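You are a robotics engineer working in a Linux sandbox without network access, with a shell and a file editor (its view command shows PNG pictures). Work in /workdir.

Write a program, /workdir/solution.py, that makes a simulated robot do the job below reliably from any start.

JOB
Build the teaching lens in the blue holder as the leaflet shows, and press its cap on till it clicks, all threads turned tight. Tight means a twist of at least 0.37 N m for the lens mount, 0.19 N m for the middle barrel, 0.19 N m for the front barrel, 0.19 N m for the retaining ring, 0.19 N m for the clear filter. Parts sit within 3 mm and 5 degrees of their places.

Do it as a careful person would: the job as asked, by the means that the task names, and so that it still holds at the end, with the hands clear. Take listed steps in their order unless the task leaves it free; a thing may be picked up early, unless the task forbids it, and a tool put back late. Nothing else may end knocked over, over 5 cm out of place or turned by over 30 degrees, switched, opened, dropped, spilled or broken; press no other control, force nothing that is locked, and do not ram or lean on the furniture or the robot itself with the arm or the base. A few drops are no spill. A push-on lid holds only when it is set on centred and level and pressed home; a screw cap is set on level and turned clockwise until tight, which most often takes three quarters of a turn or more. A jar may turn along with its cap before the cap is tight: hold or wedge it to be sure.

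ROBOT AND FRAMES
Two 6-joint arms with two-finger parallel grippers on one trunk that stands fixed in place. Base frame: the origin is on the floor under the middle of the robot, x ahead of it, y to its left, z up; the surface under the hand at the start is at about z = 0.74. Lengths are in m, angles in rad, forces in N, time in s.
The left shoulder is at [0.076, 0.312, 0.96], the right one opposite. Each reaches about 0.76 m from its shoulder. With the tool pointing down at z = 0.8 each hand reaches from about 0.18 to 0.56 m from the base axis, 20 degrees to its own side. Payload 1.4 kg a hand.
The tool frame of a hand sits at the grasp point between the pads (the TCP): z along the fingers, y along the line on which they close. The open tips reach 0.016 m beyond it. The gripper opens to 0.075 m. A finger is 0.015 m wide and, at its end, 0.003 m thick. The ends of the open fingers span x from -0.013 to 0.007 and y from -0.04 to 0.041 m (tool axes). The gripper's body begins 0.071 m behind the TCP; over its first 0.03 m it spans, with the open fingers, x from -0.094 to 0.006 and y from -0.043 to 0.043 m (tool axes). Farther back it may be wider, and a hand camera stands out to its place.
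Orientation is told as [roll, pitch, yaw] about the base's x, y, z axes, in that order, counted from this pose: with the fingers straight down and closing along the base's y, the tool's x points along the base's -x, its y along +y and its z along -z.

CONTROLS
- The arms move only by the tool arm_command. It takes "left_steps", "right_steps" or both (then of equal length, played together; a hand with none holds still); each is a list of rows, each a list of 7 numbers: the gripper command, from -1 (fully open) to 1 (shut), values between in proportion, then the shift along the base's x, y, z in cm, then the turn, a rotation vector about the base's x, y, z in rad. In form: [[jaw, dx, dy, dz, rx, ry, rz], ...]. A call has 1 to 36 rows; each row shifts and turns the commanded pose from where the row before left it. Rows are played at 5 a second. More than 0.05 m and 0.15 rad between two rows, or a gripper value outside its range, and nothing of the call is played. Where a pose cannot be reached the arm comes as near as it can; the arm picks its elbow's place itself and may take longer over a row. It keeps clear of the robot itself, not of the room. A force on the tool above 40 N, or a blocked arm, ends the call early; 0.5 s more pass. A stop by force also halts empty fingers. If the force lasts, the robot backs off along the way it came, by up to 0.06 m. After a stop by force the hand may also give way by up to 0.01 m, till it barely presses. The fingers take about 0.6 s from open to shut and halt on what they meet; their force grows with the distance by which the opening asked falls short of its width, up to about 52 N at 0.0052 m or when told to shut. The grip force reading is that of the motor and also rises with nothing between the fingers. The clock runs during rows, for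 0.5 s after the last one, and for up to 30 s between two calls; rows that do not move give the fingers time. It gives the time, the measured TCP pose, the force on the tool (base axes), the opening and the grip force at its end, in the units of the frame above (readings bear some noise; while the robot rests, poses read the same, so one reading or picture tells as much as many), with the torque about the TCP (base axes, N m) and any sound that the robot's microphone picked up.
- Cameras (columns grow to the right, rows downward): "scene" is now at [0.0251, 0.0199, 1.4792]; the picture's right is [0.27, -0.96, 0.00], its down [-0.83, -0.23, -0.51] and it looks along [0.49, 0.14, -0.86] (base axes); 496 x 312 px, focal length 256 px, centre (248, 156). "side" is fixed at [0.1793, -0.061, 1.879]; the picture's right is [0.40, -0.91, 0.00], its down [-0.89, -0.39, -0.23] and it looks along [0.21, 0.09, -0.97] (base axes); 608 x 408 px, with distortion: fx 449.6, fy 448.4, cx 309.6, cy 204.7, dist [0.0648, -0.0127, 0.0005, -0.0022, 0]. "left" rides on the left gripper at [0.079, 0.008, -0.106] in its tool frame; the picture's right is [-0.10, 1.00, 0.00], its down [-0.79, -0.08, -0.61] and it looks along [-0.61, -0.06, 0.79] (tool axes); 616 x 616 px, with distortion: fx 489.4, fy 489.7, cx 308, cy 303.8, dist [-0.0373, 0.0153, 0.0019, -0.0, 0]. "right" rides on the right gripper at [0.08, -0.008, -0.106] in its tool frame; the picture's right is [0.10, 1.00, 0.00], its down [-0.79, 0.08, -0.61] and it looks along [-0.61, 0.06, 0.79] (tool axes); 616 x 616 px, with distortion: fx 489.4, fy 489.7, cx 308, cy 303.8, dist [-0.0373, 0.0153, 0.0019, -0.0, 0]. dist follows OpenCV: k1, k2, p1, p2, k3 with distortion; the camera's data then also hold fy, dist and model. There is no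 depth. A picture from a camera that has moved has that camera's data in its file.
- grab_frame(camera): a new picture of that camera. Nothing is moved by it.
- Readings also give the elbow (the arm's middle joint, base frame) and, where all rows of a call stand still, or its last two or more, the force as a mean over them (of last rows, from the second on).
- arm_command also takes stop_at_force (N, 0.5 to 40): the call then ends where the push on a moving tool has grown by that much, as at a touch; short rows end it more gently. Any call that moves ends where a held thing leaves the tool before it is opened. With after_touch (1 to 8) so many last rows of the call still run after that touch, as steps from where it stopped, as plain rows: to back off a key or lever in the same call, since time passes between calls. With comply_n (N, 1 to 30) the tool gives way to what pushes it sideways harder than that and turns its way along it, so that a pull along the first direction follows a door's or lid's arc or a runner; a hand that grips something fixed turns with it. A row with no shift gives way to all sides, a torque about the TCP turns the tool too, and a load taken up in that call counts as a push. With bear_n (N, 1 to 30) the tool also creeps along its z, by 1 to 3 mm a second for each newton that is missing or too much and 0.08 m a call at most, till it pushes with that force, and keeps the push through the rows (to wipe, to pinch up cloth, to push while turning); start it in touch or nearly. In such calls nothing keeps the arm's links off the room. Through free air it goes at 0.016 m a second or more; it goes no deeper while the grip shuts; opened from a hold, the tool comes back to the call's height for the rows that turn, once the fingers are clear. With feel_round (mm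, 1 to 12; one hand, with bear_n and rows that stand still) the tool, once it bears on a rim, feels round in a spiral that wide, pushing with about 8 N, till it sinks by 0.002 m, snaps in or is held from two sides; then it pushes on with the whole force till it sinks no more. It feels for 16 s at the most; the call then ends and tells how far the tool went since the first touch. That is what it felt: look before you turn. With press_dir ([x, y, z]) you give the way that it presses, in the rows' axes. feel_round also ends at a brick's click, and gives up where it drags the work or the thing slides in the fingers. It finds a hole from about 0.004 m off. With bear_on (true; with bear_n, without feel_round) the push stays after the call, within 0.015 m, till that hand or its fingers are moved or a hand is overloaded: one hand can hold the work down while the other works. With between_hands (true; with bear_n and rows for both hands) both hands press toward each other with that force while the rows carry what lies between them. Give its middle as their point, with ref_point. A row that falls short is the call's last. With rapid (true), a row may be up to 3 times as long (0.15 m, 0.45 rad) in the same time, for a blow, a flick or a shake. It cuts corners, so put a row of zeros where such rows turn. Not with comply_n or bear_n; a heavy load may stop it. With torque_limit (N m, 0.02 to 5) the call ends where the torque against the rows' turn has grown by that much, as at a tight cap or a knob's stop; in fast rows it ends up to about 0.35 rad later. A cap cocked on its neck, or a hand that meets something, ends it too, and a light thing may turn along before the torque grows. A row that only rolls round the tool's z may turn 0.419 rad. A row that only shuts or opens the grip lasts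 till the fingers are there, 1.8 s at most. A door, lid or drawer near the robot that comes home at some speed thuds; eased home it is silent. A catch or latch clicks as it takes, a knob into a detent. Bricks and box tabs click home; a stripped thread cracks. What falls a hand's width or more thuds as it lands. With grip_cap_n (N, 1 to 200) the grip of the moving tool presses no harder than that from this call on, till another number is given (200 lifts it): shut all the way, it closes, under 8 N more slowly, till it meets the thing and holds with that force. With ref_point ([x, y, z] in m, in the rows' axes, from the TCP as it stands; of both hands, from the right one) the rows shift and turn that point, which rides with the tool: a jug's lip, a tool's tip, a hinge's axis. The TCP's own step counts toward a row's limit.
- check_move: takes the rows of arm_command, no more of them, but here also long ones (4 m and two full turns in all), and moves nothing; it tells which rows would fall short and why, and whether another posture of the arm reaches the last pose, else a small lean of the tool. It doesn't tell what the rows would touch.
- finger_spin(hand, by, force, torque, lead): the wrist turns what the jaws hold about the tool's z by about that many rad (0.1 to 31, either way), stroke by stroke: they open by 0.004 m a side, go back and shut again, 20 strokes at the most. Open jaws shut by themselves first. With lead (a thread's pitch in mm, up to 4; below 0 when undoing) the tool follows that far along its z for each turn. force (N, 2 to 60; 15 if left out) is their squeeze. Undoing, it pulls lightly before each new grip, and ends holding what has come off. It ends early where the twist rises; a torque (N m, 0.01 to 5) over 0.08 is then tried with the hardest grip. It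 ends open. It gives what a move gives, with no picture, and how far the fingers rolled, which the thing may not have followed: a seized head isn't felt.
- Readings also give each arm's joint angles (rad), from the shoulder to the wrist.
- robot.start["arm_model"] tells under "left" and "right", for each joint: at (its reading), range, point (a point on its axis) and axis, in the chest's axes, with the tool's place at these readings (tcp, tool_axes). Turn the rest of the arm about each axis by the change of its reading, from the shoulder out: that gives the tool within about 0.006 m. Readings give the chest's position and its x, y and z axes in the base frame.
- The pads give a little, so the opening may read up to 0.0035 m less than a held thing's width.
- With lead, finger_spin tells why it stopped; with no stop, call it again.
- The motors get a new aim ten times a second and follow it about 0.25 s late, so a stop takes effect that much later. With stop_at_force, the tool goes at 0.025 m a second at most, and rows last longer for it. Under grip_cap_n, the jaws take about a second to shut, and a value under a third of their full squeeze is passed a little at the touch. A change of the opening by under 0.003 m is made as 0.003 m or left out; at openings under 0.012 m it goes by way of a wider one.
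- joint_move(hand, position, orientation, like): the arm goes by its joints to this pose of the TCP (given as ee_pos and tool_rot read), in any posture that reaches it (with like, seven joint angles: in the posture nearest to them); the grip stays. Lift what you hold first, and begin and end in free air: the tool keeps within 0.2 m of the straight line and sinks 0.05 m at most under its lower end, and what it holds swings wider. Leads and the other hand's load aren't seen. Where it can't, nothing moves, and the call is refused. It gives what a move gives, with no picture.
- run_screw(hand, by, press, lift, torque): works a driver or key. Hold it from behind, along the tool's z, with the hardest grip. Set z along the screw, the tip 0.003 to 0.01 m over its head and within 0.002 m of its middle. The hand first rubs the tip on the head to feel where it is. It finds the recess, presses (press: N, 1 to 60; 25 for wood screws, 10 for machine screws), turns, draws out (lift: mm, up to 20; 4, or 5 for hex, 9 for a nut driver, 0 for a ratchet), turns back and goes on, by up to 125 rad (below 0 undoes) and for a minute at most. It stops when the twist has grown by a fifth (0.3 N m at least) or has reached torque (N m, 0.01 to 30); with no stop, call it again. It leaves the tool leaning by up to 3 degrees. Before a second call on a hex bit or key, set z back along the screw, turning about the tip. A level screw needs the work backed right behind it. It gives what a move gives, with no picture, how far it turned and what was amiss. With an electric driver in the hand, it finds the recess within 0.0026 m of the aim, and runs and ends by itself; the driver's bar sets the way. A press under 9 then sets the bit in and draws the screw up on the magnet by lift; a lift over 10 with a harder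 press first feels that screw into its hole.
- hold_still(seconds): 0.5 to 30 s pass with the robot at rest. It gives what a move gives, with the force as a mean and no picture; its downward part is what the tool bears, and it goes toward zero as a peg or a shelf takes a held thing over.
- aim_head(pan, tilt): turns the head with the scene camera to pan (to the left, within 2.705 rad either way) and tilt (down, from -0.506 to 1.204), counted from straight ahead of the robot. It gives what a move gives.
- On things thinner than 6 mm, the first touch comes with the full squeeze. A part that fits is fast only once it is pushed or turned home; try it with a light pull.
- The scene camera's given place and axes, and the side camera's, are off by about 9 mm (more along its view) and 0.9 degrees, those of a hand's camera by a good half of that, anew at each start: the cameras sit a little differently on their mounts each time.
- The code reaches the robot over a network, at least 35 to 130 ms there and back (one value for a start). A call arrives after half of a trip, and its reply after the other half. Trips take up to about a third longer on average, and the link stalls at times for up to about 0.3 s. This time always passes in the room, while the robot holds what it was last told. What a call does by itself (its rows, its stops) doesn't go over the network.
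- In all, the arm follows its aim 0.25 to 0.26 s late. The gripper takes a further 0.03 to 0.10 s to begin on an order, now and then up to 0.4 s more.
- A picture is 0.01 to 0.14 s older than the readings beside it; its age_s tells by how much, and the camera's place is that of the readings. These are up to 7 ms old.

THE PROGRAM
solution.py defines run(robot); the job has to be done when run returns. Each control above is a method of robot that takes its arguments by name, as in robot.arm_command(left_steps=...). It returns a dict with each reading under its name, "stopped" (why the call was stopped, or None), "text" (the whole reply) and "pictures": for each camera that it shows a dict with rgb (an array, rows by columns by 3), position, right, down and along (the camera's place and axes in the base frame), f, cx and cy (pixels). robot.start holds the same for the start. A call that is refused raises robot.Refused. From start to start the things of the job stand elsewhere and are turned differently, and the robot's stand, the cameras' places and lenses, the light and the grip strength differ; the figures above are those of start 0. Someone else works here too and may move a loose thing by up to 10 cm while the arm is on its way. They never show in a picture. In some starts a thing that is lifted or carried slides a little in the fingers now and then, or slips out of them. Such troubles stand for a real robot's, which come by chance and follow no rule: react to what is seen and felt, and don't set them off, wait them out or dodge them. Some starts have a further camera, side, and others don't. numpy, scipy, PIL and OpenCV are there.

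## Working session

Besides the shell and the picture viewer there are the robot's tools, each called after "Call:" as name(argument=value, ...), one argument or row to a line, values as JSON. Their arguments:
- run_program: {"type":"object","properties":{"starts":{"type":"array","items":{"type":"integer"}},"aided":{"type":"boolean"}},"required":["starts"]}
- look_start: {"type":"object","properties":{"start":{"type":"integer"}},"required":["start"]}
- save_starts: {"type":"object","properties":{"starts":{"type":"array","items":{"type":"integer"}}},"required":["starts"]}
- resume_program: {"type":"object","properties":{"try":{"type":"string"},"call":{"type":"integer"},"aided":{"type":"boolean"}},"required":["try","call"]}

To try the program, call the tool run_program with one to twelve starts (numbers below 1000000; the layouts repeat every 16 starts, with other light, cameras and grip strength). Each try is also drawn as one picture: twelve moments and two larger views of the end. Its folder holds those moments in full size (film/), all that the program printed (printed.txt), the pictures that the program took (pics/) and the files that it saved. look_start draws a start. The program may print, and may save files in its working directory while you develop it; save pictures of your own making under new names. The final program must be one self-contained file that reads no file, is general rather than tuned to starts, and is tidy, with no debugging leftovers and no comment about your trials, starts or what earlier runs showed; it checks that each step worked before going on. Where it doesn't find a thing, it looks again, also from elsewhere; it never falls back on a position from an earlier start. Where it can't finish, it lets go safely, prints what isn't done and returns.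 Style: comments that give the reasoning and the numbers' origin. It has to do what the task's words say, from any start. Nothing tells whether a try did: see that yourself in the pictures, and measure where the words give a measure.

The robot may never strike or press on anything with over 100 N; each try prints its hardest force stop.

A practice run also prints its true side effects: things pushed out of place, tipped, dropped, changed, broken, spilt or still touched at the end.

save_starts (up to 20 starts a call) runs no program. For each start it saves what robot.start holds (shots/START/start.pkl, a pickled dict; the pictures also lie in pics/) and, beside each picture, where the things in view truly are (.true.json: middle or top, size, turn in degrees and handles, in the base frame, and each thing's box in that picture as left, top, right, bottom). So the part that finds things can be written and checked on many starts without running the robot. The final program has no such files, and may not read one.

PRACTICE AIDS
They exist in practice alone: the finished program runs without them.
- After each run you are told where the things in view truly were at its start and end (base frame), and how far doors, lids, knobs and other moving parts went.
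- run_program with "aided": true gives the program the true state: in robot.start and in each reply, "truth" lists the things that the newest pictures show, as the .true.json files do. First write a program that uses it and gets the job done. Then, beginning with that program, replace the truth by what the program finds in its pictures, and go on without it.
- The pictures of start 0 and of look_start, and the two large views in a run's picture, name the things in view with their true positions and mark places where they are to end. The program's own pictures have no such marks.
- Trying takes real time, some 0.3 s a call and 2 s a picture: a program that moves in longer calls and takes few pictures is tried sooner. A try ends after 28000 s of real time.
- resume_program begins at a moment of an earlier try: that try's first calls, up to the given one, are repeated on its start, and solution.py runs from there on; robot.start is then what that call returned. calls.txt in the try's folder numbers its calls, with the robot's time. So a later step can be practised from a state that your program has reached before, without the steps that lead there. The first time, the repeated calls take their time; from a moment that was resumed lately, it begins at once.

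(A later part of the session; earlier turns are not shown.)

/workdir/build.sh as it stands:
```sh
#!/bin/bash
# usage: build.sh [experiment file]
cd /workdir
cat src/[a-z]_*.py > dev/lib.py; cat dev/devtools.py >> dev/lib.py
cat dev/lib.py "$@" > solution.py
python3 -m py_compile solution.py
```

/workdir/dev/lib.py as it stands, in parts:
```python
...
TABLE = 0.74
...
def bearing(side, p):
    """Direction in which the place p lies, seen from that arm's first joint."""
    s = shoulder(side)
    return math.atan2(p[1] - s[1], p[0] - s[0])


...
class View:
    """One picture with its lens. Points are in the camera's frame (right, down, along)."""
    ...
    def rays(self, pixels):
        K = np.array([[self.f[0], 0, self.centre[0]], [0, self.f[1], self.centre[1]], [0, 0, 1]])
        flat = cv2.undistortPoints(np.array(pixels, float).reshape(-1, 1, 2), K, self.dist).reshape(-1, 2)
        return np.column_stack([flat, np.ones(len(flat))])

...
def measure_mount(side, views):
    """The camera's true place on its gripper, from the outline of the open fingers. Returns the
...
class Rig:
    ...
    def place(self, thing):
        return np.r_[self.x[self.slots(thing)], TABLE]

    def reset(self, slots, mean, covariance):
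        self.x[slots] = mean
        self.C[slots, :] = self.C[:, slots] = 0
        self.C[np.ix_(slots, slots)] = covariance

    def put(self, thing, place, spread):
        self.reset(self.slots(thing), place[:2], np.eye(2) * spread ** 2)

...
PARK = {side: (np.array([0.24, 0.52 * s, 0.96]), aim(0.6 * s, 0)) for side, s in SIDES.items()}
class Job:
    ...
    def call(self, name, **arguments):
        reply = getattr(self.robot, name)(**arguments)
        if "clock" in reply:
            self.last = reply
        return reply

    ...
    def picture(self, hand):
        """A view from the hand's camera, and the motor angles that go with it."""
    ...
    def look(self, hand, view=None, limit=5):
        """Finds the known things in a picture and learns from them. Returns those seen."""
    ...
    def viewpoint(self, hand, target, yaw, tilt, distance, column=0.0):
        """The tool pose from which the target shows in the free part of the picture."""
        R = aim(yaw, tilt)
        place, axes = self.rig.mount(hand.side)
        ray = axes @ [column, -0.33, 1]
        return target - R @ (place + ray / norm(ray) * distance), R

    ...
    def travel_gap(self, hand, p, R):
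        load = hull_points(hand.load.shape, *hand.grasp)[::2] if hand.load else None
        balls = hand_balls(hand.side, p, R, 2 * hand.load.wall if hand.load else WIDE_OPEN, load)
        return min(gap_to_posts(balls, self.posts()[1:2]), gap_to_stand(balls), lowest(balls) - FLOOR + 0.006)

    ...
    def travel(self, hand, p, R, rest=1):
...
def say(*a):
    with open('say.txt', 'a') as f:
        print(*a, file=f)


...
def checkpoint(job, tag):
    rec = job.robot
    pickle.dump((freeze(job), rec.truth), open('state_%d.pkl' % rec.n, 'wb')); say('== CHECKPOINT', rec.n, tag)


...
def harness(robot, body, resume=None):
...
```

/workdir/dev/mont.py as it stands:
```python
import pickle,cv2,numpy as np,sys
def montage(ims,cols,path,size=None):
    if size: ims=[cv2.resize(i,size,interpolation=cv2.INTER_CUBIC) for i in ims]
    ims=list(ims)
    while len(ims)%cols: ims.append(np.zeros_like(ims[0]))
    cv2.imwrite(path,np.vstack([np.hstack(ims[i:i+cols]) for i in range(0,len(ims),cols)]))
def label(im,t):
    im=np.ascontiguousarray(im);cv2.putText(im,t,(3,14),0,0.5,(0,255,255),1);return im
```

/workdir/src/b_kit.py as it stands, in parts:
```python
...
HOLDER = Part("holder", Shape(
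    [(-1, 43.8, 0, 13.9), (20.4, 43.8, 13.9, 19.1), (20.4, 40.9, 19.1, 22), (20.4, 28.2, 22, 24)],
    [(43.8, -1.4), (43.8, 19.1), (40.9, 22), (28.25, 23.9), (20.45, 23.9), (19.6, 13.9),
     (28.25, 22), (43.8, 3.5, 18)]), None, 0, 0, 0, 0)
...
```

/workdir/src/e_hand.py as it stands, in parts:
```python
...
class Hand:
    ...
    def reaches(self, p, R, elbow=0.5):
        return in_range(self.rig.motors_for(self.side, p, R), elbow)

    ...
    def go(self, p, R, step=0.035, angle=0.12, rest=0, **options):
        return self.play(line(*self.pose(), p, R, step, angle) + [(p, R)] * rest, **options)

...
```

```bash
cd /workdir; cat src/d_rig.py src/e_hand.py src/f_plan.py
```

```text
# ----------------------------------------------------------------------------------------------
# Calibration: where the hands and the things truly are
# ----------------------------------------------------------------------------------------------

class Rig:
    """The motors' readings are degrees off, so one Kalman filter learns both arms' errors together
    with the places of the things on the table, from every picture of a hand camera. Per arm: joint
    zeros, camera mount, shift and turn of the arm's foot, sag of the four loaded joints, and a small
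    slack (play, whatever else is left) that holds only near the posture of the last picture."""

    ZEROS, MOUNT, FOOT, SAG, SLACK = (np.arange(a, b) for a, b in ((0, 6), (6, 12), (12, 18), (18, 22), (22, 28)))
    SLACK_SPREAD = np.array([0.0006, 0.0009, 0.0006, 0.002, 0.002, 0.002])

    def __init__(self):
        spread = np.r_[[0.045] * 6, MOUNT_SPREAD, 0.015, 0.008, 0.008, [0.012] * 3,
                       0.0015, 0.0015, 0.005, 0.005, self.SLACK_SPREAD]
        mean = np.zeros(28)
        mean[self.SAG] = 0.0014, 0, 0.007, 0.006  # rad per N m
        self.x = np.r_[mean, mean, np.zeros(2 * len(THINGS))]
        self.C = np.diag(np.r_[spread, spread, np.ones(2 * len(THINGS))] ** 2)
        self.first = {"left": 0, "right": 28}
        self.last_posture = {side: np.zeros(6) for side in SIDES}

    def slots(self, thing):
        return 56 + 2 * THINGS.index(thing) + np.arange(2)

    def place(self, thing):
        return np.r_[self.x[self.slots(thing)], TABLE]

    def reset(self, slots, mean, covariance):
        self.x[slots] = mean
        self.C[slots, :] = self.C[:, slots] = 0
        self.C[np.ix_(slots, slots)] = covariance

    def put(self, thing, place, spread):
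        self.reset(self.slots(thing), place[:2], np.eye(2) * spread ** 2)

    def mount(self, side):
        return mount_with(side, self.x[self.first[side] + self.MOUNT])

    def slack_share(self, side, q):
        return math.exp(-norm(q - self.last_posture[side]) / 0.6)

    def chain(self, side, q):
        """The arm's chain at the motor angles q, its loads, and the tool's true pose."""
        x = self.x[self.first[side]:]
        loads = Chain(side, q).loads()[1:5]
        chain = Chain(side, q + x[self.ZEROS] + np.r_[0, x[self.SAG] * loads, 0])
        foot, slack = x[self.FOOT], x[self.SLACK] * self.slack_share(side, q)
        lean, origin = rot(foot[3:]), shoulder(side)
        return chain, loads, origin + lean @ (chain.p - origin) + foot[:3] + slack[:3], rot(slack[3:]) @ lean @ chain.R

    def tool(self, side, q):
        return self.chain(side, q)[2:]

    def motors_for(self, side, p, R):
        """The motor angles that bring the tool truly to p, R; None where it can't get there."""
        x, origin = self.x[self.first[side]:], shoulder(side)
        foot, q, sag, slack = x[self.FOOT], None, np.zeros(6), np.zeros(6)
        lean = rot(foot[3:])
        for _ in range(2):
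            if q is not None:
                slack = x[self.SLACK] * self.slack_share(side, q)
            q = inverse(side, origin + lean.T @ (p - slack[:3] - foot[:3] - origin), lean.T @ rot(-slack[3:]) @ R)
            if q is None:
                return None
            q = q - x[self.ZEROS]
            sag[1:5] = x[self.SAG] * Chain(side, q - sag).loads()[1:5]
            q = q - sag
        return q

    def new_posture(self, side, q):
        """Before a picture: the slack is forgotten as far as the arm has moved. Any move at all may
        take up the gears' play anew."""
        keep = self.slack_share(side, q) * (0.8 if norm(q - self.last_posture[side]) > 0.001 else 1)
        slots = self.first[side] + self.SLACK
        self.x[slots] *= keep
        self.C[slots, :] *= keep
        self.C[:, slots] *= keep
        self.C[slots, slots] += (1 - keep ** 2) * self.SLACK_SPREAD ** 2
        self.last_posture[side] = q

    def camera(self, side, q):
        """The camera's true pose, and how it (shift, turn) depends on the filter's state."""
        chain, loads, p, R = self.chain(side, q)
        place, axes = self.mount(side)
        eye, first = p + R @ place, self.first[side]
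        joints = chain.jacobian(chain.p + chain.R @ place)
        J = np.zeros((6, len(self.x)))
        J[:, first + self.ZEROS] = joints
        J[:, first + self.SAG] = joints[:, 1:5] * loads
        J[:, first + self.MOUNT] = np.kron(np.eye(2), R)
        for slots, pivot in ((self.FOOT, shoulder(side)), (self.SLACK, p)):
            J[:, first + slots] = np.block([[np.eye(3), -skew(eye - pivot)], [np.zeros((3, 3)), np.eye(3)]])
        return eye, R @ axes, J

    def expect(self, side, q, thing):
        """Foot and axis of an upright thing in the camera's frame, and their dependence on the state."""
        eye, axes, J = self.camera(side, q)
        ray = self.place(thing) - eye
        G = np.vstack([axes.T @ (skew(ray) @ J[3:] - J[:3]), -frame_of(axes[2])[:, :2].T @ axes.T @ J[3:]])
        G[:3, self.slots(thing)] = axes.T[:, :2]
        return axes.T @ ray, axes[2], G

    def learn(self, side, q, thing, fit, height):
        """Takes in a fit whose edges lie about this high above the foot, unless it contradicts what
        is known (chi-square over 30 with five degrees of freedom)."""
        F, middle = frame_of(fit.axis)[:, :2], fit.foot + fit.axis * height
        # Besides the grain, the shapes are good to about 0.15 mm, 0.3 % in size and 0.25 degrees.
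        floor = np.diag([0.00015 ** 2] * 3 + [0.0045 ** 2] * 2)
        floor[:3, :3] += np.outer(middle, middle) * 0.003 ** 2
        lever = np.eye(5)
        lever[:3, 3:] = skew(fit.axis * height) @ F
        noise = np.linalg.inv(0.3 * fit.information + np.diag([1e2] * 3 + [1] * 2)) + lever @ floor @ lever.T
        before = self.x.copy()
        for _ in range(2):
            foot, axis, G = self.expect(side, q, thing)
            miss = np.r_[fit.foot - foot, F.T @ np.cross(axis, fit.axis)] + G @ (self.x - before)
            spread = np.linalg.inv(G @ self.C @ G.T + noise)
            gain = self.C @ G.T @ spread
            self.x = before + gain @ miss
        if miss @ spread @ miss > 30:
            self.x = before
            return False
        self.C = self.C - gain @ G @ self.C
        self.C = (self.C + self.C.T) / 2
        return True


# ----------------------------------------------------------------------------------------------
# Moving a hand
# ----------------------------------------------------------------------------------------------

STIFFNESS = np.array([85.0, 85, 85, 10, 10, 10])  # N m per rad by which a joint trails its command


class Trouble(Exception):
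    """A step did not go as it should."""


class Hand:
    """One arm, moved in true coordinates. Rows count from the last commanded pose, so that pose is
    kept track of (in the motors' terms); bias is what is added to make up for the joints' friction."""

    def __init__(self, job, side):
        self.job, self.rig, self.side = job, job.rig, side
        self.command = self.reading()
        self.bias = np.zeros(6)
        self.jaw = -1.0
        self.load = None  # the part in the fingers
        self.grasp = None  # its foot and axis in the tool's frame

    def read(self, name):
        return np.array(self.job.last[f"{self.side}_{name}"])

    def reading(self):
        return self.read("ee_pos"), Rotation.from_euler("xyz", self.read("tool_rot")).as_matrix() @ DOWN

    def joints(self):
        """The pose reading is less noisy than the joint readings, so the angles are taken from it."""
        q = inverse(self.side, *self.reading())
        return self.read("joint angles")[[0, 1, 3, 4, 5, 6]] if q is None else q

    def pose(self):
        return self.rig.tool(self.side, self.joints())

    def reaches(self, p, R, elbow=0.5):
        return in_range(self.rig.motors_for(self.side, p, R), elbow)

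    def send(self, rows, **options):
        return self.job.call("arm_command", **{f"{self.side}_steps": [[float(v) for v in row] for row in rows]},
                             **options)

    def play(self, poses, wrench=None, **options):
        """Plays these true poses, one a row. Returns why the arm stopped early, or None."""
        targets = []
        for p, R in poses:
            q = self.rig.motors_for(self.side, p, R)
            if q is None:
                raise Trouble(f"the {self.side} hand can't reach {p.round(3)}")
            chain = Chain(self.side, q)
            if wrench is not None:
                chain = Chain(self.side, q + chain.jacobian(chain.p).T @ wrench / STIFFNESS)
            targets.append((chain.p + self.bias[:3], rot(self.bias[3:]) @ chain.R))
        steps, (p0, R0) = [], self.command
        for p, R in targets:
            steps += line(p0, R0, p, R, 0.048, 0.145)
            p0, R0 = p, R
        while steps:
            batch, steps = [self.command] + steps[:36], steps[36:]
            rows = [[self.jaw, *(100 * (b[0] - a[0])), *rotvec(b[1] @ a[1].T)] for a, b in zip(batch, batch[1:])]
            reply = self.send(rows, **options)
            self.command = batch[-1]
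            why = reply["stopped"] or next((key for key in reply if "out of reach" in key), None)
            if why:
                for hand in self.job.hands.values():  # a stop resets the commands of both arms
                    hand.command, hand.bias = hand.reading(), np.zeros(6)
                return why
        return None

    def go(self, p, R, step=0.035, angle=0.12, rest=0, **options):
        return self.play(line(*self.pose(), p, R, step, angle) + [(p, R)] * rest, **options)

    def settle(self, p, R, point=np.zeros(3), within=0.0004, tries=4):
        """Corrects the command until the given point of the tool rests where it should."""
        for attempt in range(tries + 1):
            now, axes = self.pose()
            miss, lean = p + R @ point - now - axes @ point, rotvec(R @ axes.T)
            if attempt == tries or (norm(miss[:2]) < within and abs(miss[2]) < 4 * within and norm(lean) < 20 * within):
                return miss
            self.bias += 0.8 * np.r_[miss - np.cross(lean, R @ point), lean]
            self.play([(p, R)] * 2)

    def set_jaws(self, opening, rows=1, **options):
        self.jaw = 1 - 2 * min(opening, WIDE_OPEN) / WIDE_OPEN
        self.send([[self.jaw, 0, 0, 0, 0, 0, 0]] * rows, **options)

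    def held(self):
        """Foot and axis of the part in the fingers."""
        p, R = self.pose()
        return p + R @ self.grasp[0], R @ self.grasp[1]

    def pose_to_hold(self, foot, yaw):
        """The tool pose that has the held part upright with its foot at this place."""
        R = aim(0, 0.4)
        R = rot(between(R @ self.grasp[1], UP)) @ R
        R = turn(yaw - yaw_of(R)) @ R
        return foot - R @ self.grasp[0], R


def line(p0, R0, p1, R1, step, angle):
    """Poses on the straight way from one pose to another, without the first."""
    w = rotvec(R1 @ R0.T)
    n = max(1, math.ceil(max(norm(p1 - p0) / step, norm(w) / angle)))
    return [(p0 + (p1 - p0) * k / n, rot(w * k / n) @ R0) for k in range(1, n + 1)]


# ----------------------------------------------------------------------------------------------
# Keeping clear of things
# ----------------------------------------------------------------------------------------------

FLOOR = TABLE + 0.044  # the top of the tallest part: hands travel above it, whatever stands there
STAND_FRONT, STAND_TOP = 0.175, 0.86  # the robot's own stand
PAD = np.array([-0.001, 0, 0.008])  # the middle of the fingers' ends: a held part's axis goes through it
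# Cross-sections of a finger in mm: z, x from, x to, thickness.
FINGER_SECTIONS = [(15, -8, 6, 3), (8, -13, 6, 4), (0, -18, 6.5, 5), (-7, -23, 6.5, 6), (-14, -28, 7, 7.5),
                   (-24, -35, 7, 11.5), (-35, -43, 7, 15.5), (-47, -60, 8, 20), (-60, -94, 8, 26), (-71, -94, 8, 26)]
FINGER_POINTS = np.array([(x, y, z) for z, x0, x1, thick in FINGER_SECTIONS for y in (0, thick)
                          for x in np.linspace(x0, x1, 2 + int((x1 - x0) / 14))]) * MM
# Balls (x, y, z, radius; mm) that cover the rails, the gripper's body, the camera and its stalk.
BODY_BALLS = np.array([(x, y, -78, 10) for x in (-88, -58, -28, 0) for y in (-36, -12, 12, 36)]
                      + [(-44, 0, z, 33) for z in (-100, -130, -160, -190)]
                      + [(x, 0, -106, 9) for x in (0, 15, 30, 45, 60)] + [(82, 0, -107, 24)]) * MM


def tip_depth(tilt):
    """How far the fingers' lowest corner lies below PAD."""
    corners = FINGER[2:5] - PAD
    return float(np.max(corners[:, 0] * math.sin(tilt) + corners[:, 2] * math.cos(tilt)))


def grip_pose(part, foot, yaw, tilt):
    R = aim(yaw, tilt)
    return foot + UP * (part.tip + tip_depth(tilt)) - R @ PAD, R


def hand_balls(side, p, R, opening, load=None):
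    """Balls (x, y, z, radius) that cover the hand, the forearm and what is held (points in the
    tool's frame)."""
    finger = FINGER_POINTS + [0, opening / 2, 0]
    points = np.vstack([finger, finger * [1, -1, 1]] + ([] if load is None else [load]))
    balls = np.vstack([np.column_stack([points, np.zeros(len(points))]), BODY_BALLS])
    balls[:, :3] = balls[:, :3] @ R.T + p
    q = inverse(side, p, R)
    if q is None:
        return balls
    chain = Chain(side, q)
    elbow, wrist, last = chain.points[2:5]
    motor = last + 0.06 * SIDES[side] * chain.axes[4]
    arm = [motor] + [wrist + (elbow - wrist) * k / 6 for k in range(7)]
    return np.vstack([balls, np.column_stack([arm, np.full(len(arm), 0.045)])])


def gap_to_posts(balls, posts):
    """The least distance to upright cylinders (x, y, radius, top); negative inside."""
    if not len(posts):
        return 1.0
    posts = np.array(posts)
    out = np.hypot(balls[:, :1] - posts[:, 0], balls[:, 1:2] - posts[:, 1]) - posts[:, 2]
    over = balls[:, 2:3] - posts[:, 3]
    distance = np.where((out > 0) & (over > 0), np.hypot(out, over), np.maximum(out, over))
    return float((distance - balls[:, 3:]).min())


def gap_to_stand(balls):
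    return float((np.maximum(balls[:, 0] - STAND_FRONT, balls[:, 2] - STAND_TOP) - balls[:, 3]).min())


def lowest(balls):
    return float((balls[:, 2] - balls[:, 3]).min())
```

```bash
cd /workdir; cat src/g_job.py
```

```text
# ----------------------------------------------------------------------------------------------
# The job
# ----------------------------------------------------------------------------------------------

PARK = {side: (np.array([0.24, 0.52 * s, 0.96]), aim(0.6 * s, 0)) for side, s in SIDES.items()}


class Job:
    def __init__(self, robot):
        self.robot, self.last = robot, robot.start
        self.rig = Rig()
        self.hands = {side: Hand(self, side) for side in SIDES}
        self.loose = []  # parts whose place on the table is known
        self.built = []
        self.stack = HOLDER.shape

    def call(self, name, **arguments):
        reply = getattr(self.robot, name)(**arguments)
        if "clock" in reply:
            self.last = reply
        return reply

    # ---- looking

    def picture(self, hand):
        """A view from the hand's camera, and the motor angles that go with it."""
        view = View(self.call("grab_frame", camera=hand.side)["pictures"][hand.side])
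        (eye, axes), (place, mount) = view.given, MOUNT[hand.side]
        R = axes @ mount.T
        q = inverse(hand.side, eye - R @ place, R)
        view.q = hand.joints() if q is None else q
        self.rig.new_posture(hand.side, view.q)
        return view

    def shape_of(self, thing):
        return self.stack if thing is HOLDER else thing.shape

    def measure_load(self, hand, view):
        place, axes = self.rig.mount(hand.side)
        view.blocked[:] = 0
        shape = hand.load.shape
        if hand.load.soft:
            shape = shape.squashed(axes[1], min(1.0, hand.read("opening") / (2 * hand.load.wall)))
        fit = find(shape, view, axes.T @ (hand.grasp[0] - place), axes.T @ hand.grasp[1], 14, 0.03, 0.06)
        if fit is not None:
            say('  load', hand.load.name, 'score %.2f' % fit.score, 'moved', ((place + axes @ fit.foot - hand.grasp[0]) * 1e3).round(1), np.degrees(np.cross(hand.grasp[1], axes @ fit.axis)).round(1))
        if fit is None or fit.score < 0.35:
            return False
        hand.grasp = place + axes @ fit.foot, axes @ fit.axis
        return True

    def look(self, hand, view=None, limit=5):
        """Finds the known things in a picture and learns from them. Returns those seen."""
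        view, rig, side = view or self.picture(hand), self.rig, hand.side
        place, axes = rig.mount(side)
        view.blocked[:] = 0
        block_gripper(view, (place, axes), float(hand.read("opening")))
        if hand.load:
            view.block((hull_points(hand.load.shape, *hand.grasp) - place) @ axes, 4)
        eye, seen = rig.camera(side, view.q)[0], {}
        for thing in sorted([HOLDER] + self.loose, key=lambda thing: norm(rig.place(thing) - eye)):
            shape = self.shape_of(thing)
            foot, axis, G = rig.expect(side, view.q, thing)
            if foot[2] < 0.03 or norm(foot) > 0.45:
                continue
            X, _, _, _, share = edge_points(shape, view, foot, axis)
            if len(seen) < limit and len(X) > 30 and share > (0.2 if thing is HOLDER and self.built else 0.55):
                height, middle = float(np.mean((X - foot) @ axis)), X.mean(0)
                A = np.hstack([np.eye(3), -skew(middle - foot) @ frame_of(axis)[:, :2]]) @ G
                F = frame_of(middle / norm(middle))
                doubt = 3 * np.sqrt(np.diag(F.T @ A @ rig.C @ A.T @ F)) / norm(middle)
                fit = find(shape, view, foot, axis, int(np.clip(max(doubt[:2]) * view.f[0], 5, 70)), min(doubt[2], 0.1))
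                if fit is not None and fit.score > 0.4 and rig.learn(side, view.q, thing, fit, height):
                    seen[thing] = fit
                    say('  seen', thing.name, 'score %.2f share %.2f' % (fit.score, share), 'miss', ((fit.foot + fit.axis * height - foot - axis * height) * 1e3).round(1), np.degrees(np.cross(axis, fit.axis)).round(1))
                    foot, axis = fit.foot, fit.axis
                else:
                    say('  MISS', thing.name, fit and 'score %.2f share %.2f' % (fit.score, share), fit and ((fit.foot + fit.axis * height - foot - axis * height) * 1e3).round(1))
            view.block(hull_points(shape, foot, axis), 3)
        return seen

    def viewpoint(self, hand, target, yaw, tilt, distance, column=0.0):
        """The tool pose from which the target shows in the free part of the picture."""
        R = aim(yaw, tilt)
        place, axes = self.rig.mount(hand.side)
        ray = axes @ [column, -0.33, 1]
        return target - R @ (place + ray / norm(ray) * distance), R

    # ---- planning

    def posts(self, without=(), top=None):
        """What stands on the table, as upright cylinders."""
        x, y, _ = self.rig.place(HOLDER)
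        posts = [(x, y, 0.044, TABLE + 0.024), (x, y, 0.03, TABLE + (top or self.stack.height))]
        posts += [(x, y + d, 0.016, TABLE + 0.009) for d in (-0.055, 0.055)]  # the holder's two tabs
        return posts + [(*self.rig.place(part)[:2], part.shape.radius, TABLE + part.shape.height)
                        for part in self.loose if part not in without]

    def travel_gap(self, hand, p, R):
        load = hull_points(hand.load.shape, *hand.grasp)[::2] if hand.load else None
        balls = hand_balls(hand.side, p, R, 2 * hand.load.wall if hand.load else WIDE_OPEN, load)
        return min(gap_to_posts(balls, self.posts()[1:2]), gap_to_stand(balls), lowest(balls) - FLOOR + 0.006)

    def route(self, hand, start, goal):
        """Corners of a way above the parts and clear of the lens, the lowest that there is. It
        keeps 18 mm off, less only near an end that is itself nearer."""
        ends = [(p, self.travel_gap(hand, p, R) - 0.002) for p, R in (start, goal)]

        def raised(p, R, z, back):
            p = np.r_[p[:2], max(p[2], z)] - heading(bearing(hand.side, p)) * back
            for _ in range(20):
                if hand.reaches(p, R):
                    break
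                p = p - heading(bearing(hand.side, p)) * 0.005
            return p, R

        def free(corners):
            for a, b in zip([start] + corners, corners):
                for p, R in line(*a, *b, 0.012, 0.1):
                    need = min([0.018] + [gap + 0.2 * norm(p - end) for end, gap in ends])
                    if self.travel_gap(hand, p, R) < need or not hand.reaches(p, R, 0.36):
                        return False
            return True

        if free([goal]):
            return [goal]
        for back in (0, 0.08, 0.16):
            for z in np.arange(max(0.82, min(start[0][2], goal[0][2])), 1.02, 0.02):
                for first, second in {(back, back), (back, 0), (0, back)}:
                    corners = [raised(*start, z, first), raised(*goal, z, second), goal]
                    if free(corners):
                        return corners
        return None

    def travel(self, hand, p, R, rest=1):
        other = self.hands["left" if hand.side == "right" else "right"]
        if p is not PARK[hand.side][0] and norm(other.pose()[0] - PARK[other.side][0]) > 0.03:
            self.travel(other, *PARK[other.side], rest=0)
        start = hand.pose()
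        corners = self.route(hand, start, (p, R))
        if corners is None:
            raise Trouble(f"no free way for the {hand.side} hand to {p.round(3)}")
        hand.bias = np.zeros(6)
        poses = []
        for a, b in zip([start] + corners, corners):
            poses += line(*a, *b, 0.03, 0.12) + [b]  # a still row, so that the corner isn't cut
        why = hand.play(poses + [(p, R)] * (rest - 1))
        if why:
            raise Trouble(why)

    def jaw_gap(self, part):
        return min(WIDE_OPEN, 2 * part.wall + 0.013)

    def clear_height(self, side, part, p, R):
        """How far a gripping pose has to rise for the hand and the part to be above all parts."""
        return FLOOR + 0.014 - min(TABLE, lowest(hand_balls(side, p, R, WIDE_OPEN)))

    def grip_gap(self, hand, part, foot, yaw, tilt, posts):
        """The room around the open hand on its way down to a part; None if it's out of reach."""
        p, R = grip_pose(part, foot, yaw, tilt)
        rise = self.clear_height(hand.side, part, p, R)
        if not (hand.reaches(p, R, 0.55) and hand.reaches(p + UP * rise, R, 0.45)):
            return None
        balls = hand_balls(hand.side, p, R, self.jaw_gap(part))
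        return min(gap_to_stand(balls) - 0.005, lowest(balls[balls[:, 3] > 0]) - TABLE,
                   *(gap_to_posts(balls + [0, 0, z, 0], posts) for z in (0, 0.015)))

    def best_grip(self, hand, part, foot, tilts, posts, room=0.003):
        """(cost, yaw, tilt) of the best way to take a part, or None. Wanted: 12 mm of room, the
        first of the tilts, and the hand in line with the arm."""
        grips = []
        for rank, tilt in enumerate(tilts):
            for swing in sorted(np.arange(-1.5, 1.51, 0.15), key=abs):
                cost = 0.2 * abs(swing) + 0.1 * rank
                if grips and cost >= min(grips)[0]:
                    break
                yaw = bearing(hand.side, foot) + swing
                gap = self.grip_gap(hand, part, foot, yaw, tilt, posts)
                if gap is not None and gap > room:
                    grips.append((cost + 100 * max(0.0, 0.012 - gap), yaw, tilt))
        return min(grips, default=None)

    def building_tilts(self, part):
        """Tilts with which the left hand can bring this part onto the lens and turn it there."""
        hand, place = self.hands["left"], self.rig.place(HOLDER)
        top = max([HOLDER.shape.height] + [p.seat + p.shape.height for p in KIT[:KIT.index(part)]])
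        swing = 0.6 if part.fit == "thread" else 0
        for tilt in np.arange(0.42, 0.7, 0.04):
            if all(hand.reaches(*grip_pose(part, place + UP * (top + 0.015), bearing("left", place) + s, tilt), 0.65)
                   for s in (-swing, swing)):
                break
        return [tilt, tilt + 0.05, tilt + 0.1]

    def free_spot(self, hand, part, tilt):
        """A place and yaw where this hand can set the part down and the left one take it up."""
        left, posts = self.hands["left"], self.posts([part])
        spots = []
        for x in np.arange(0.28, 0.56, 0.02):
            for y in np.arange(-0.2, 0.6, 0.02):
                spot = np.array([x, y, TABLE])
                room = gap_to_posts(np.array([[x, y, TABLE, part.shape.radius]]), posts)
                far = max(norm((spot - shoulder(side))[:2]) for side in ("left", hand.side))
                if room > 0.018 and far < 0.55:
                    spots.append((norm(spot - self.rig.place(part)) * 0.5 + 2 * max(0.0, far - 0.47)
                                  + 6 * max(0.0, 0.05 - room), x, y))
        tilts = self.building_tilts(part)[:1]
        for _, x, y in sorted(spots):
            spot = np.array([x, y, TABLE])
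            down = self.best_grip(hand, part, spot, [tilt], posts, 0.008)
            if down and self.best_grip(left, part, spot, tilts, posts, 0.008):
                return spot, down[1]
        return None

    # ---- taking up and setting down

    def pick(self, hand, part, yaw, tilt):
        """Takes the part up. False if it turns out not to be where it was."""
        rig, planned = self.rig, self.rig.place(part)
        hand.jaw = 1 - 2 * self.jaw_gap(part) / WIDE_OPEN
        for distance in np.arange(0.16, 0.34, 0.01):
            p, R = self.viewpoint(hand, planned + UP * part.shape.height / 2, yaw, tilt, distance)
            if hand.reaches(p, R) and self.travel_gap(hand, p, R) > 0.016:
                break
        else:
            p, R = grip_pose(part, planned, yaw, tilt)
            p = p + UP * self.clear_height(hand.side, part, p, R)
        self.travel(hand, p, R)
        if part not in self.look(hand) or norm(rig.place(part) - planned) > 0.004:
            return False
        p, R = grip_pose(part, rig.place(part), yaw, tilt)
        above = p + UP * self.clear_height(hand.side, part, p, R)
        self.travel(hand, above, R)
        why = hand.go(p + UP * 0.004, R, step=0.012, rest=1)
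        if part not in self.look(hand, limit=2) and tilt < 0.65:
            hand.go(above, R)
            return False
        p, R = grip_pose(part, rig.place(part), yaw, tilt)
        hand.play([(p, R)] * 2)
        say('  settled', hand.settle(p, R, within=0.0007, tries=3) * 1e3)
        hand.set_jaws(2 * part.wall - 0.0025 if part.soft else 0)
        p, R = hand.pose()
        hand.load, hand.grasp = part, (R.T @ (rig.place(part) - p), R[2])
        self.loose.remove(part)
        hand.bias = np.zeros(6)
        why = hand.go(np.r_[p[:2], above[2]], R, step=0.02, rest=1)
        if why:
            raise Trouble(why)
        self.measure_load(hand, self.picture(hand))
        return True

    def let_go(self, hand):
        """Opens the fingers without a load on them."""
        p, R = hand.pose()
        hand.bias = np.zeros(6)
        hand.play([(p, R)] * 2)
        hand.set_jaws(self.jaw_gap(hand.load))
        hand.load = None
        return p, R

    def set_down(self, hand, spot, yaw):
        part = hand.load
        p, R = hand.pose_to_hold(spot, yaw)
        rise = self.clear_height(hand.side, part, p, R)
        self.travel(hand, p + UP * rise, R)
        view = self.picture(hand)
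        self.measure_load(hand, view)
        self.look(hand, view)
        p, R = hand.pose_to_hold(spot, yaw)
        why = hand.go(p + UP * 0.004, R, step=0.012, rest=1)
        hand.play([(p, R)] * 3, wrench=np.r_[-2.5 * UP, 0, 0, 0])
        foot = hand.held()[0]
        say('  down at', foot)
        p, R = self.let_go(hand)
        self.rig.put(part, foot, 0.002)
        self.loose.append(part)
        hand.go(p + UP * rise, R, step=0.02)

    def fetch(self, part):
        """Gets the part into the left hand, by way of a free spot if that hand can't take it as is."""
        left = self.hands["left"]
        for _ in range(8):
            foot, posts = self.rig.place(part), self.posts([part])
            grip = self.best_grip(left, part, foot, self.building_tilts(part), posts)
            say('fetch', part.name, foot, grip)
            if grip:
                if self.pick(left, part, *grip[1:]):
                    return
                self.find_again(part)
                continue
            ways = [(self.best_grip(hand, part, foot, np.arange(0.35, 1.2, 0.08), posts), side)
                    for side, hand in self.hands.items()]
            for (_, yaw, tilt), side in sorted(way for way in ways if way[0]):
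                hand = self.hands[side]
                spot = self.free_spot(hand, part, tilt)
                say('relay', side, yaw, tilt, spot)
                if spot:
                    if self.pick(hand, part, yaw, tilt):
                        self.set_down(hand, *spot)
                    else:
                        self.find_again(part)
                    break
            else:
                raise Trouble(f"no way to take the {part.name}")
        raise Trouble(f"could not take the {part.name}")
```

```bash
cd /workdir; cat dev/devtools.py dev/x0.py dev/x5.py dev/x6.py dev/pics.py
```

```text
# ---- development only
import pickle, traceback, time
np.set_printoptions(precision=4, suppress=True, linewidth=200)


def say(*a):
    with open('say.txt', 'a') as f:
        print(*a, file=f)


class Recorder:
    def __init__(s, robot, n=0):
        s.r = robot; s.start = robot.start; s.Refused = robot.Refused; s.n = n; s.log = []; s.truth = {}; s.job = None
        s.std = set(robot.start) | {h + x for h in SIDES for x in ('_mean force', " joints allow a turn about the tool's z of")} | {'truth'}
        s.note(robot.start)

    def note(s, r):
        for t in r.get('truth') or []:
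            s.truth[t['name']] = t

    def __getattr__(s, name):
        def f(**k):
            r = getattr(s.r, name)(**k); s.n += 1; s.note(r)
            e = dict(n=s.n, name=name, k=k, r={a: b for a, b in r.items() if a not in ('pictures', 'text')})
            if name == 'grab_frame':
                e['state'] = freeze(s.job); say('#%d picture' % s.n, k['camera'])
            elif name == 'arm_command':
                h = 'left' if 'left_steps' in k else 'right'; e['cmd0'] = s.job.hands[h].command
                p, R = s.job.rig.tool(h, np.array(r[h + '_joint angles'])[[0, 1, 3, 4, 5, 6]])
                say('#%d t=%.0f %s rows %d' % (s.n, r['clock'], h[0], len(k[h + '_steps'])), 'p', p, 'yaw %.2f' % yaw_of(R), 'F', r.get(h + '_mean force') or r[h + '_force'], 'T', r[h + '_ft_torque'],
                    'op', r[h + '_opening'], r[h + '_finger_force'], {a: b for a, b in k.items() if 'steps' not in a} or '', r['stopped'] or '', {a: b for a, b in r.items() if a not in s.std} or '')
            s.log.append(e)
            return r
        return f

    def save(s):
        pickle.dump(s.log, open('log.pkl', 'wb'))


def freeze(job):
    ix = lambda p: None if p is None else THINGS.index(p)
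    d = {k: v for k, v in job.__dict__.items() if k not in ('robot', 'hands', 'rig', 'stack', 'last')}
    import io
    class P(pickle.Pickler):
        def persistent_id(s, o): return ('part', THINGS.index(o)) if isinstance(o, Part) else None
    b = io.BytesIO()
    P(b).dump(dict(job=d, rig=job.rig.__dict__, stack=job.stack.__dict__, last={a: v for a, v in job.last.items() if a not in ('pictures', 'text')},
                   hands={h: {k: v for k, v in x.__dict__.items() if k not in ('job', 'rig')} for h, x in job.hands.items()}))
    return b.getvalue()


def thaw(job, data):
    import io
    class U(pickle.Unpickler):
        def persistent_load(s, i): return THINGS[i[1]]
    d = U(io.BytesIO(data)).load()
    job.__dict__.update(d['job']); job.rig.__dict__.update(d['rig'])
    for h in SIDES: job.hands[h].__dict__.update(d['hands'][h])
    job.stack = HOLDER.shape
    for p in job.built: job.stack = job.stack.carrying(p.shape, p.seat)
    return d


def checkpoint(job, tag):
    rec = job.robot
    pickle.dump((freeze(job), rec.truth), open('state_%d.pkl' % rec.n, 'wb')); say('== CHECKPOINT', rec.n, tag)


def truly(job, *names):
    for n in names:
        t = job.robot.truth.get(n)
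        if t: say('  TRUTH', n, t['centre'], 'foot', t['foot_top_z'], 'yaw', t['yaw'], 'tilt', t['tilt'])


def harness(robot, body, resume=None):
    rec = Recorder(robot, resume[1] if resume else 0); job = Job(rec); rec.job = job
    if resume:
        data, truth = pickle.load(open('/workdir/runs/%s/state_%d.pkl' % resume, 'rb')); thaw(job, data); rec.truth = truth
        if 'clock' not in robot.start:
            job.last = thaw(job, data)['last']; rec.std |= set(job.last)
    try:
        body(job)
    except Exception:
        say(traceback.format_exc()); print(traceback.format_exc()[-600:])
    finally:
        rec.save()


def aided_start(job, sides=('right', 'left')):
    rig = job.rig
    for side, hand in job.hands.items():
        hand.go(*PARK[side], step=0.045)
    job.call('aim_head', pan=0.2, tilt=1.0)
    v = View(job.call('grab_frame', camera='scene')['pictures']['scene']); im = v.rgb.astype(int)
    m = ((im[..., 2] - im[..., 0] > 35) & (im[..., 2] - im[..., 1] > 15)).astype(np.uint8)
    n, l, st, ce = cv2.connectedComponentsWithStats(m); r = v.given[1] @ v.rays(ce[np.argmax(st[1:, 4]) + 1])[0]
    rig.put(HOLDER, v.given[0] + r * (0.755 - v.given[0][2]) / r[2], 0.015)
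    for part in KIT:
        t = job.robot.truth.get(part.name)
        if t: rig.put(part, np.array(t['centre']), 0.001); job.loose.append(part)
    H = rig.place(HOLDER)
    for side in sides:
        hand = job.hands[side]; b = bearing(side, H); views = []
        for k, (dy, tilt, d) in enumerate([(0, 0.1, 0.33), (0.6, 0.3, 0.28), (-0.6, 0.1, 0.28), (-0.5, 0.5, 0.26), (0.1, 0.45, 0.22)]):
            p, R = job.viewpoint(hand, H if side == 'left' else np.array([0.5, -0.05, TABLE]), b + dy, tilt, d)
            while not hand.reaches(p, R): p = p - heading(b) * 0.01
            job.travel(hand, p, R)
            view = job.picture(hand)
            if k == 0:
                e, C = measure_mount(side, [view, View(job.robot.start['pictures'][side])]); rig.reset(rig.first[side] + rig.MOUNT, e, C); say('mount', e * 1e3, np.sqrt(np.diag(C)) * 1e3)
            job.look(hand, view)
        say('rig', side, rig.x[rig.first[side]:][:28] * 1e3, 'holder', rig.place(HOLDER))


def find_again(job, part):
    job.call('grab_frame', camera='scene')
    t = job.robot.truth[part.name]; say('MOVED?', job.rig.place(part), t); job.rig.put(part, np.array(t['centre']), 0.001)
Job.find_again = find_again


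def wr(f): return np.r_[-f * UP, 0, 0, 0]


def xalign(job, hand, yaw, z, looks=1):
    part = hand.load; rig = job.rig
    for k in range(looks):
        p, R = hand.pose_to_hold(rig.place(HOLDER) + UP * z, yaw)
        hand.go(p, R, step=0.012, rest=1); hand.settle(p, R, hand.grasp[0], tries=2)
        xlook(job, hand)


def xlook(job, hand):
    view = job.picture(hand); job.measure_load(hand, view); job.look(hand, view, limit=3); truly(job, hand.load.name)
    f, a = hand.held(); say('  held est', f, 'rel', ((f - job.rig.place(HOLDER)) * 1e3).round(1), np.degrees(a[:2]).round(1))


def xfoot(job, hand, tag=''):
    f, a = hand.held(); d = f - job.rig.place(HOLDER); say('   ', tag, 'foot', (d * 1e3).round(1), np.degrees(a[:2]).round(1)); return d


def xinsert(job, hand):
    part = hand.load; rig = job.rig; H = rig.place(HOLDER); yaw = bearing('left', H) + (0.6 if part.fit == 'thread' else 0)
    z = max(job.stack.height, 0.044) + 0.014
    job.travel(hand, *hand.pose_to_hold(H + UP * z, yaw)); xlook(job, hand)
    xalign(job, hand, yaw, job.stack.height + 0.005)
    checkpoint(job, 'hover ' + part.name)
    if part.entry < job.stack.height - 0.003: xalign(job, hand, yaw, part.entry + 0.004)
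    H = rig.place(HOLDER); z = part.entry + 0.003
    p, R = hand.pose_to_hold(H + UP * z, yaw); hand.settle(p, R, hand.grasp[0], tries=3)
    for k in range(14):
        d = xfoot(job, hand, 'seek')
        if k and d[2] > last - 0.0004 and k > 2 and (norm(d[:2]) < 0.0007 or d[2] < part.entry - 0.0025): break
        last = d[2]
        hand.bias[:2] -= 0.7 * d[:2] * (k > 0)
        hand.play([hand.pose_to_hold(H + UP * (d[2] - 0.002), yaw)] * 3, wrench=wr(min(1 + k, 3)))
    xlook(job, hand); checkpoint(job, 'in ' + part.name)
    return yaw


def spun(job, p, R, angle):
    H = job.rig.place(HOLDER); T = turn(angle)
    return H + T @ (p - H), T @ R


def xscrew(job, hand, overload=0):
    part = hand.load; H = job.rig.place(HOLDER); b = bearing('left', H); tilt = math.acos(-hand.pose()[1][2, 2]); total = 0
    for stroke in range(6):
        p, R = hand.pose(); y0 = yaw_of(R); hand.bias[2:] = 0
        for k in range(1, 30):
            if y0 - 0.08 * k < b - 0.75: break
            q = p.copy(); q[2] = hand.pose()[0][2]
            hand.play([spun(job, q, R, -0.08 * k + d) for d in (0.04, 0, 0)], wrench=wr(3 if stroke == 0 and k < 6 else 1)); xfoot(job, hand, 'turn %.2f' % (total + 0.08 * k))
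            if hand.read('ft_torque')[2] > 0.55:
                if not overload: xlook(job, hand); return
                overload -= 1
        total += 0.08 * (k - 1); xlook(job, hand)
        p, R = job.let_go(hand)
        p, R = grip_pose(part, H + UP * hand_z(job, part), yaw_of(R), tilt)
        a = b + 0.6 - yaw_of(R); n = math.ceil(a / 0.12)
        hand.play([spun(job, p, R, a * k / n) for k in range(1, n + 1)]); p, R = spun(job, p, R, a); hand.settle(p, R, within=0.0008, tries=2)
        hand.set_jaws(0); p, R = hand.pose(); hand.load, hand.grasp = part, (R.T @ (H + UP * hand_z(job, part) - p), R[2])


def hand_z(job, part): return job.robot.truth[part.name]['centre'][2] - part.shape.height / 2 - TABLE


def xfinish(job, hand):
    part = hand.load; p, R = job.let_go(hand)
    z = max(job.stack.height, part.seat + part.shape.height) + TABLE + 0.035
    hand.go(np.r_[p[:2], max(z, 0.82)], R, step=0.015, rest=1)
    view = job.picture(hand); truly(job, part.name); part.seat = hand_z(job, part); say('SEAT', part.name, part.seat)
    job.built.append(part); job.stack = job.stack.carrying(part.shape, part.seat); job.look(hand, view); checkpoint(job, 'built ' + part.name)


def xbuild(job, parts, overload=0):
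    hand = job.hands['left']
    for part in parts:
        job.fetch(part); xinsert(job, hand)
        if part.fit == 'thread': xscrew(job, hand, overload if part is not KIT[0] else 0)
        xfinish(job, hand)


def regrip(job, hand, part, z, yaw, tilt):
    H = job.rig.place(HOLDER)
    p, R = grip_pose(part, H + UP * z, yaw, tilt)
    hand.settle(p, R, within=0.0008, tries=2)
    hand.set_jaws(0); p, R = hand.pose(); hand.load, hand.grasp = part, (R.T @ (H + UP * z - p), R[2])


def xtighten(job, hand, part, overload=0):
    p, R = hand.pose()
    for k in range(1, 30):
        hand.play([spun(job, p, R, -0.03 * k)] * 3, wrench=wr(1))
        if hand.read('ft_torque')[2] > 0.6:
            if not overload: break
            overload -= 1
        if k % 3 == 0: job.picture(hand); truly(job, part.name)
    job.picture(hand); truly(job, part.name)


def xscrew(job, hand, overload=0):
    part = hand.load; tilt = math.acos(-hand.pose()[1][2, 2])
    H = job.rig.place(HOLDER); b = bearing('left', H); total = 0
    z = hand_z(job, part)
    lo = min(s for s in np.arange(0, -1.21, -0.1) if all(hand.reaches(*grip_pose(part, H + UP * (z + 0.003), b + t, tilt), 0.6) for t in np.linspace(0, s, 5)))
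    hi = max(s for s in np.arange(0, 1.21, 0.1) if all(hand.reaches(*grip_pose(part, H + UP * (z + 0.003), b + t, tilt), 0.6) for t in np.linspace(0, s, 5)))
    say('swing', lo, hi, 'tilt', tilt)
    for stroke in range(20):
        p, R = hand.pose(); y0 = yaw_of(R); hand.bias[2:] = 0
        a = y0 - (b + lo); n = math.ceil(a / 0.1)
        why = hand.play([spun(job, p, R, -a * k / n) for k in range(1, n + 1)], wrench=wr(3 if stroke == 0 else 1), torque_limit=0.4)
        total += y0 - yaw_of(hand.pose()[1]); xfoot(job, hand, 'turn %.2f' % total)
        job.picture(hand); truly(job, part.name)
        if why or hand.read('ft_torque')[2] > 0.25:
            checkpoint(job, 'stopped'); xtighten(job, hand, part, overload)
            return
        p, R = job.let_go(hand); z = hand_z(job, part)
        p, R = grip_pose(part, H + UP * z, yaw_of(R), tilt)
        a = b + hi - yaw_of(R); n = math.ceil(a / 0.14)
        hand.play([spun(job, p, R, a * k / n) for k in range(1, n + 1)])
        regrip(job, hand, part, z, b + hi, tilt)




def xsink(job, hand, yaw):
    H = job.rig.place(HOLDER); last = 1; stalls = 0
    for k in range(40):
        d = xfoot(job, hand, 'sink')
        stalls = stalls + 1 if d[2] > last - 0.0007 else 0
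        if stalls == 4: break
        last = min(last, d[2])
        if stalls == 0 and k: hand.bias[:2] -= 0.6 * d[:2] * (d[2] > hand.load.entry - 0.002)
        hand.bias[2] = 0
        hand.play([hand.pose_to_hold(H + UP * (d[2] - (0.002 if stalls else 0.004)), yaw)] * 2, wrench=wr(stalls and 1 + 0.7 * stalls))


def xinsert(job, hand):
    part = hand.load; rig = job.rig; H = rig.place(HOLDER); yaw = bearing('left', H) + (0.6 if part.fit == 'thread' else 0)
    z = max(job.stack.height, 0.044) + 0.014
    job.travel(hand, *hand.pose_to_hold(H + UP * z, yaw)); xlook(job, hand)
    xalign(job, hand, yaw, job.stack.height + 0.007)
    checkpoint(job, 'hover ' + part.name)
    xsink(job, hand, yaw)
    xlook(job, hand); checkpoint(job, 'in ' + part.name)
    if part.fit == 'snap':
        p, R = hand.pose()
        for f in range(4, 34, 3):
            hand.play([(p, R)] * 3, wrench=wr(f)); xfoot(job, hand, 'press %d' % f)
            if f % 2 == 0: job.picture(hand); truly(job, part.name)
    return yaw


def body(job):
    job.rig.put(KIT[-1], np.array([0.593, 0.158]), 0.002)
    xbuild(job, KIT[7:11], 3)


def run(robot):
    harness(robot, body, ('017_start14', 488))
import sys,pickle,os,cv2,numpy as np,re
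from mont import *
def picmap(run):
    """call number -> picture file"""
    log=pickle.load(open(f'/workdir/runs/{run}/log.pkl','rb'))
    calls=[e['n'] for e in log if e['name']=='grab_frame']
    files=sorted((f for f in os.listdir(f'/workdir/runs/{run}/pics') if f.endswith('.png') and not f.startswith('000')),key=lambda f:int(f.split('_')[0]))
    return dict(zip(calls[::-1],files[::-1]))
if __name__=='__main__':
    run=sys.argv[1];m=picmap(run);ims=[]
    box=os.environ.get('BOX');g=float(os.environ.get('G',0.7))
    for n in sys.argv[2:]:
        im=cv2.imread(f'/workdir/runs/{run}/pics/{m[int(n)]}');im=(255*(im/255.)**g).astype(np.uint8)
        if box: x0,y0,x1,y1=map(int,box.split(','));im=im[y0:y1,x0:x1]
        s=int(os.environ.get('S',500));im=cv2.resize(im,(s,int(s*im.shape[0]/im.shape[1])),interpolation=cv2.INTER_CUBIC)
        ims.append(label(im,n+' '+m[int(n)]))
    montage(ims,min(len(ims),int(os.environ.get('C',3))),'/workdir/v/a.png')
```

```bash
cd /workdir; cat > dev/x7.py <<'EOF'


def station(job, hand, target, swing=0.0, tilt=-0.3, distance=0.34):
    yaw = bearing(hand.side, target) + swing
    for t in np.arange(tilt, 0.7, 0.1):
        p, R = job.viewpoint(hand, target, yaw, t, distance)
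        if hand.reaches(p, R) and job.travel_gap(hand, p, R) > 0.03:
            job.travel(hand, p, R); say('station', hand.side, target, round(t, 1), p)
            return job.picture(hand)
    say('no station', hand.side, target)


def body(job):
    rig = job.rig
    job.call('arm_command', left_steps=[[-1, 0, 0, 0, 0, 0, 0]])
    for side, hand in job.hands.items():
        hand.go(*PARK[side], step=0.045)
    job.call('aim_head', pan=0.2, tilt=1.0)
    v = View(job.call('grab_frame', camera='scene')['pictures']['scene']); im = v.rgb.astype(int)
    m = ((im[..., 2] - im[..., 0] > 35) & (im[..., 2] - im[..., 1] > 15)).astype(np.uint8)
    n, l, st, ce = cv2.connectedComponentsWithStats(m); r = v.given[1] @ v.rays(ce[np.argmax(st[1:, 4]) + 1])[0]
    rig.put(HOLDER, v.given[0] + r * (0.755 - v.given[0][2]) / r[2], 0.015)
    for side in ('right', 'left'):
        hand = job.hands[side]
        for k, (dy, tilt, d) in enumerate([(0, -0.1, 0.33), (0.6, 0.1, 0.28), (-0.6, -0.1, 0.28), (-0.5, 0.4, 0.26), (0.1, 0.3, 0.22)]):
            view = station(job, hand, rig.place(HOLDER), dy, tilt, d)
            if view is None: continue
            if k == 0:
                e, C = measure_mount(side, [view, View(job.robot.start['pictures'][side])]); rig.reset(rig.first[side] + rig.MOUNT, e, C); say('mount', e * 1e3, np.sqrt(np.diag(C)) * 1e3)
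            job.look(hand, view)
        say('rig', side, rig.x[rig.first[side]:][:28] * 1e3, 'holder', rig.place(HOLDER))
        for i, y in enumerate((0, -0.2, -0.42) if side == 'right' else (0, 0.2, 0.4, 0.6)):
            for x in (0.36, 0.52, 0.68)[::(-1) ** i]:
                station(job, hand, np.array([x, y, TABLE]))
    checkpoint(job, 'surveyed')


def run(robot):
    harness(robot, body)
EOF
./build.sh dev/x7.py
```

```text
(no output)
```

Call:
run_program(
  starts=[0,5],
  aided=true,
)

```text
start 0: the program ran to its end; ended at 76 s after 68 calls; force stops 0; side effects: none; picture: runs/019_start0/film.png
truly, at the start (base frame, m): small lens cell middle [0.593, 0.159, 0.752], turned -177.0 degrees; aperture ring middle [0.406, 0.411, 0.749], turned 56.0 degrees; iris unit middle [0.396, 0.232, 0.749], turned 161.0 degrees; flat lens cell middle [0.372, -0.147, 0.747], turned 145.0 degrees; focus ring middle [0.472, 0.61, 0.752], turned 13.0 degrees; large lens cell middle [0.34, 0.553, 0.75], turned -80.0 degrees; lens mount middle [0.545, 0.27, 0.757], turned -127.0 degrees; middle barrel middle [0.403, 0.022, 0.76], turned -147.0 degrees; front barrel middle [0.548, -0.007, 0.762], turned -44.0 degrees; retaining ring middle [0.651, -0.258, 0.751], turned 144.0 degrees; clear filter middle [0.439, 0.149, 0.745], turned -97.0 degrees; front cap middle [0.604, 0.097, 0.746], turned -175.0 degrees
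truly, at the end (base frame, m): small lens cell middle [0.593, 0.159, 0.752], turned -177.0 degrees; aperture ring middle [0.406, 0.411, 0.749], turned 56.0 degrees; iris unit middle [0.396, 0.232, 0.749], turned 161.0 degrees; flat lens cell middle [0.372, -0.147, 0.747], turned 145.0 degrees; focus ring middle [0.472, 0.61, 0.752], turned 13.0 degrees; large lens cell middle [0.34, 0.553, 0.75], turned -80.0 degrees; lens mount middle [0.545, 0.27, 0.757], turned -127.0 degrees; middle barrel middle [0.403, 0.022, 0.76], turned -147.0 degrees; front barrel middle [0.548, -0.007, 0.762], turned -44.0 degrees; retaining ring middle [0.651, -0.258, 0.751], turned 144.0 degrees; clear filter middle [0.439, 0.149, 0.745], turned -97.0 degrees; front cap middle [0.604, 0.097, 0.746], turned -175.0 degrees

start 5: the program ran to its end; ended at 76 s after 68 calls; force stops 0; side effects: none; picture: runs/019_start5/film.png
truly, at the start (base frame, m): small lens cell middle [0.411, -0.242, 0.752], turned 82.0 degrees; aperture ring middle [0.318, 0.563, 0.749], turned 153.0 degrees; iris unit middle [0.48, 0.224, 0.749], turned -145.0 degrees; flat lens cell middle [0.51, -0.128, 0.747], turned 110.0 degrees; focus ring middle [0.374, 0.122, 0.752], turned -144.0 degrees; large lens cell middle [0.466, 0.042, 0.75], turned 154.0 degrees; lens mount middle [0.583, 0.242, 0.757], turned -8.0 degrees; middle barrel middle [0.437, -0.044, 0.76], turned 110.0 degrees; front barrel middle [0.607, 0.149, 0.762], turned 25.0 degrees; retaining ring middle [0.593, -0.083, 0.751], turned 118.0 degrees; clear filter middle [0.662, 0.252, 0.745], turned -86.0 degrees; front cap middle [0.618, 0.04, 0.746], turned 162.0 degrees
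truly, at the end (base frame, m): small lens cell middle [0.411, -0.242, 0.752], turned 82.0 degrees; aperture ring middle [0.318, 0.563, 0.749], turned 153.0 degrees; iris unit middle [0.48, 0.224, 0.749], turned -145.0 degrees; flat lens cell middle [0.51, -0.128, 0.747], turned 110.0 degrees; focus ring middle [0.374, 0.122, 0.752], turned -144.0 degrees; large lens cell middle [0.466, 0.042, 0.75], turned 154.0 degrees; lens mount middle [0.583, 0.242, 0.757], turned -8.0 degrees; middle barrel middle [0.437, -0.044, 0.76], turned 110.0 degrees; front barrel middle [0.607, 0.149, 0.762], turned 25.0 degrees; retaining ring middle [0.593, -0.083, 0.751], turned 118.0 degrees; clear filter middle [0.662, 0.252, 0.745], turned -86.0 degrees; front cap middle [0.618, 0.04, 0.746], turned 162.0 degrees
```

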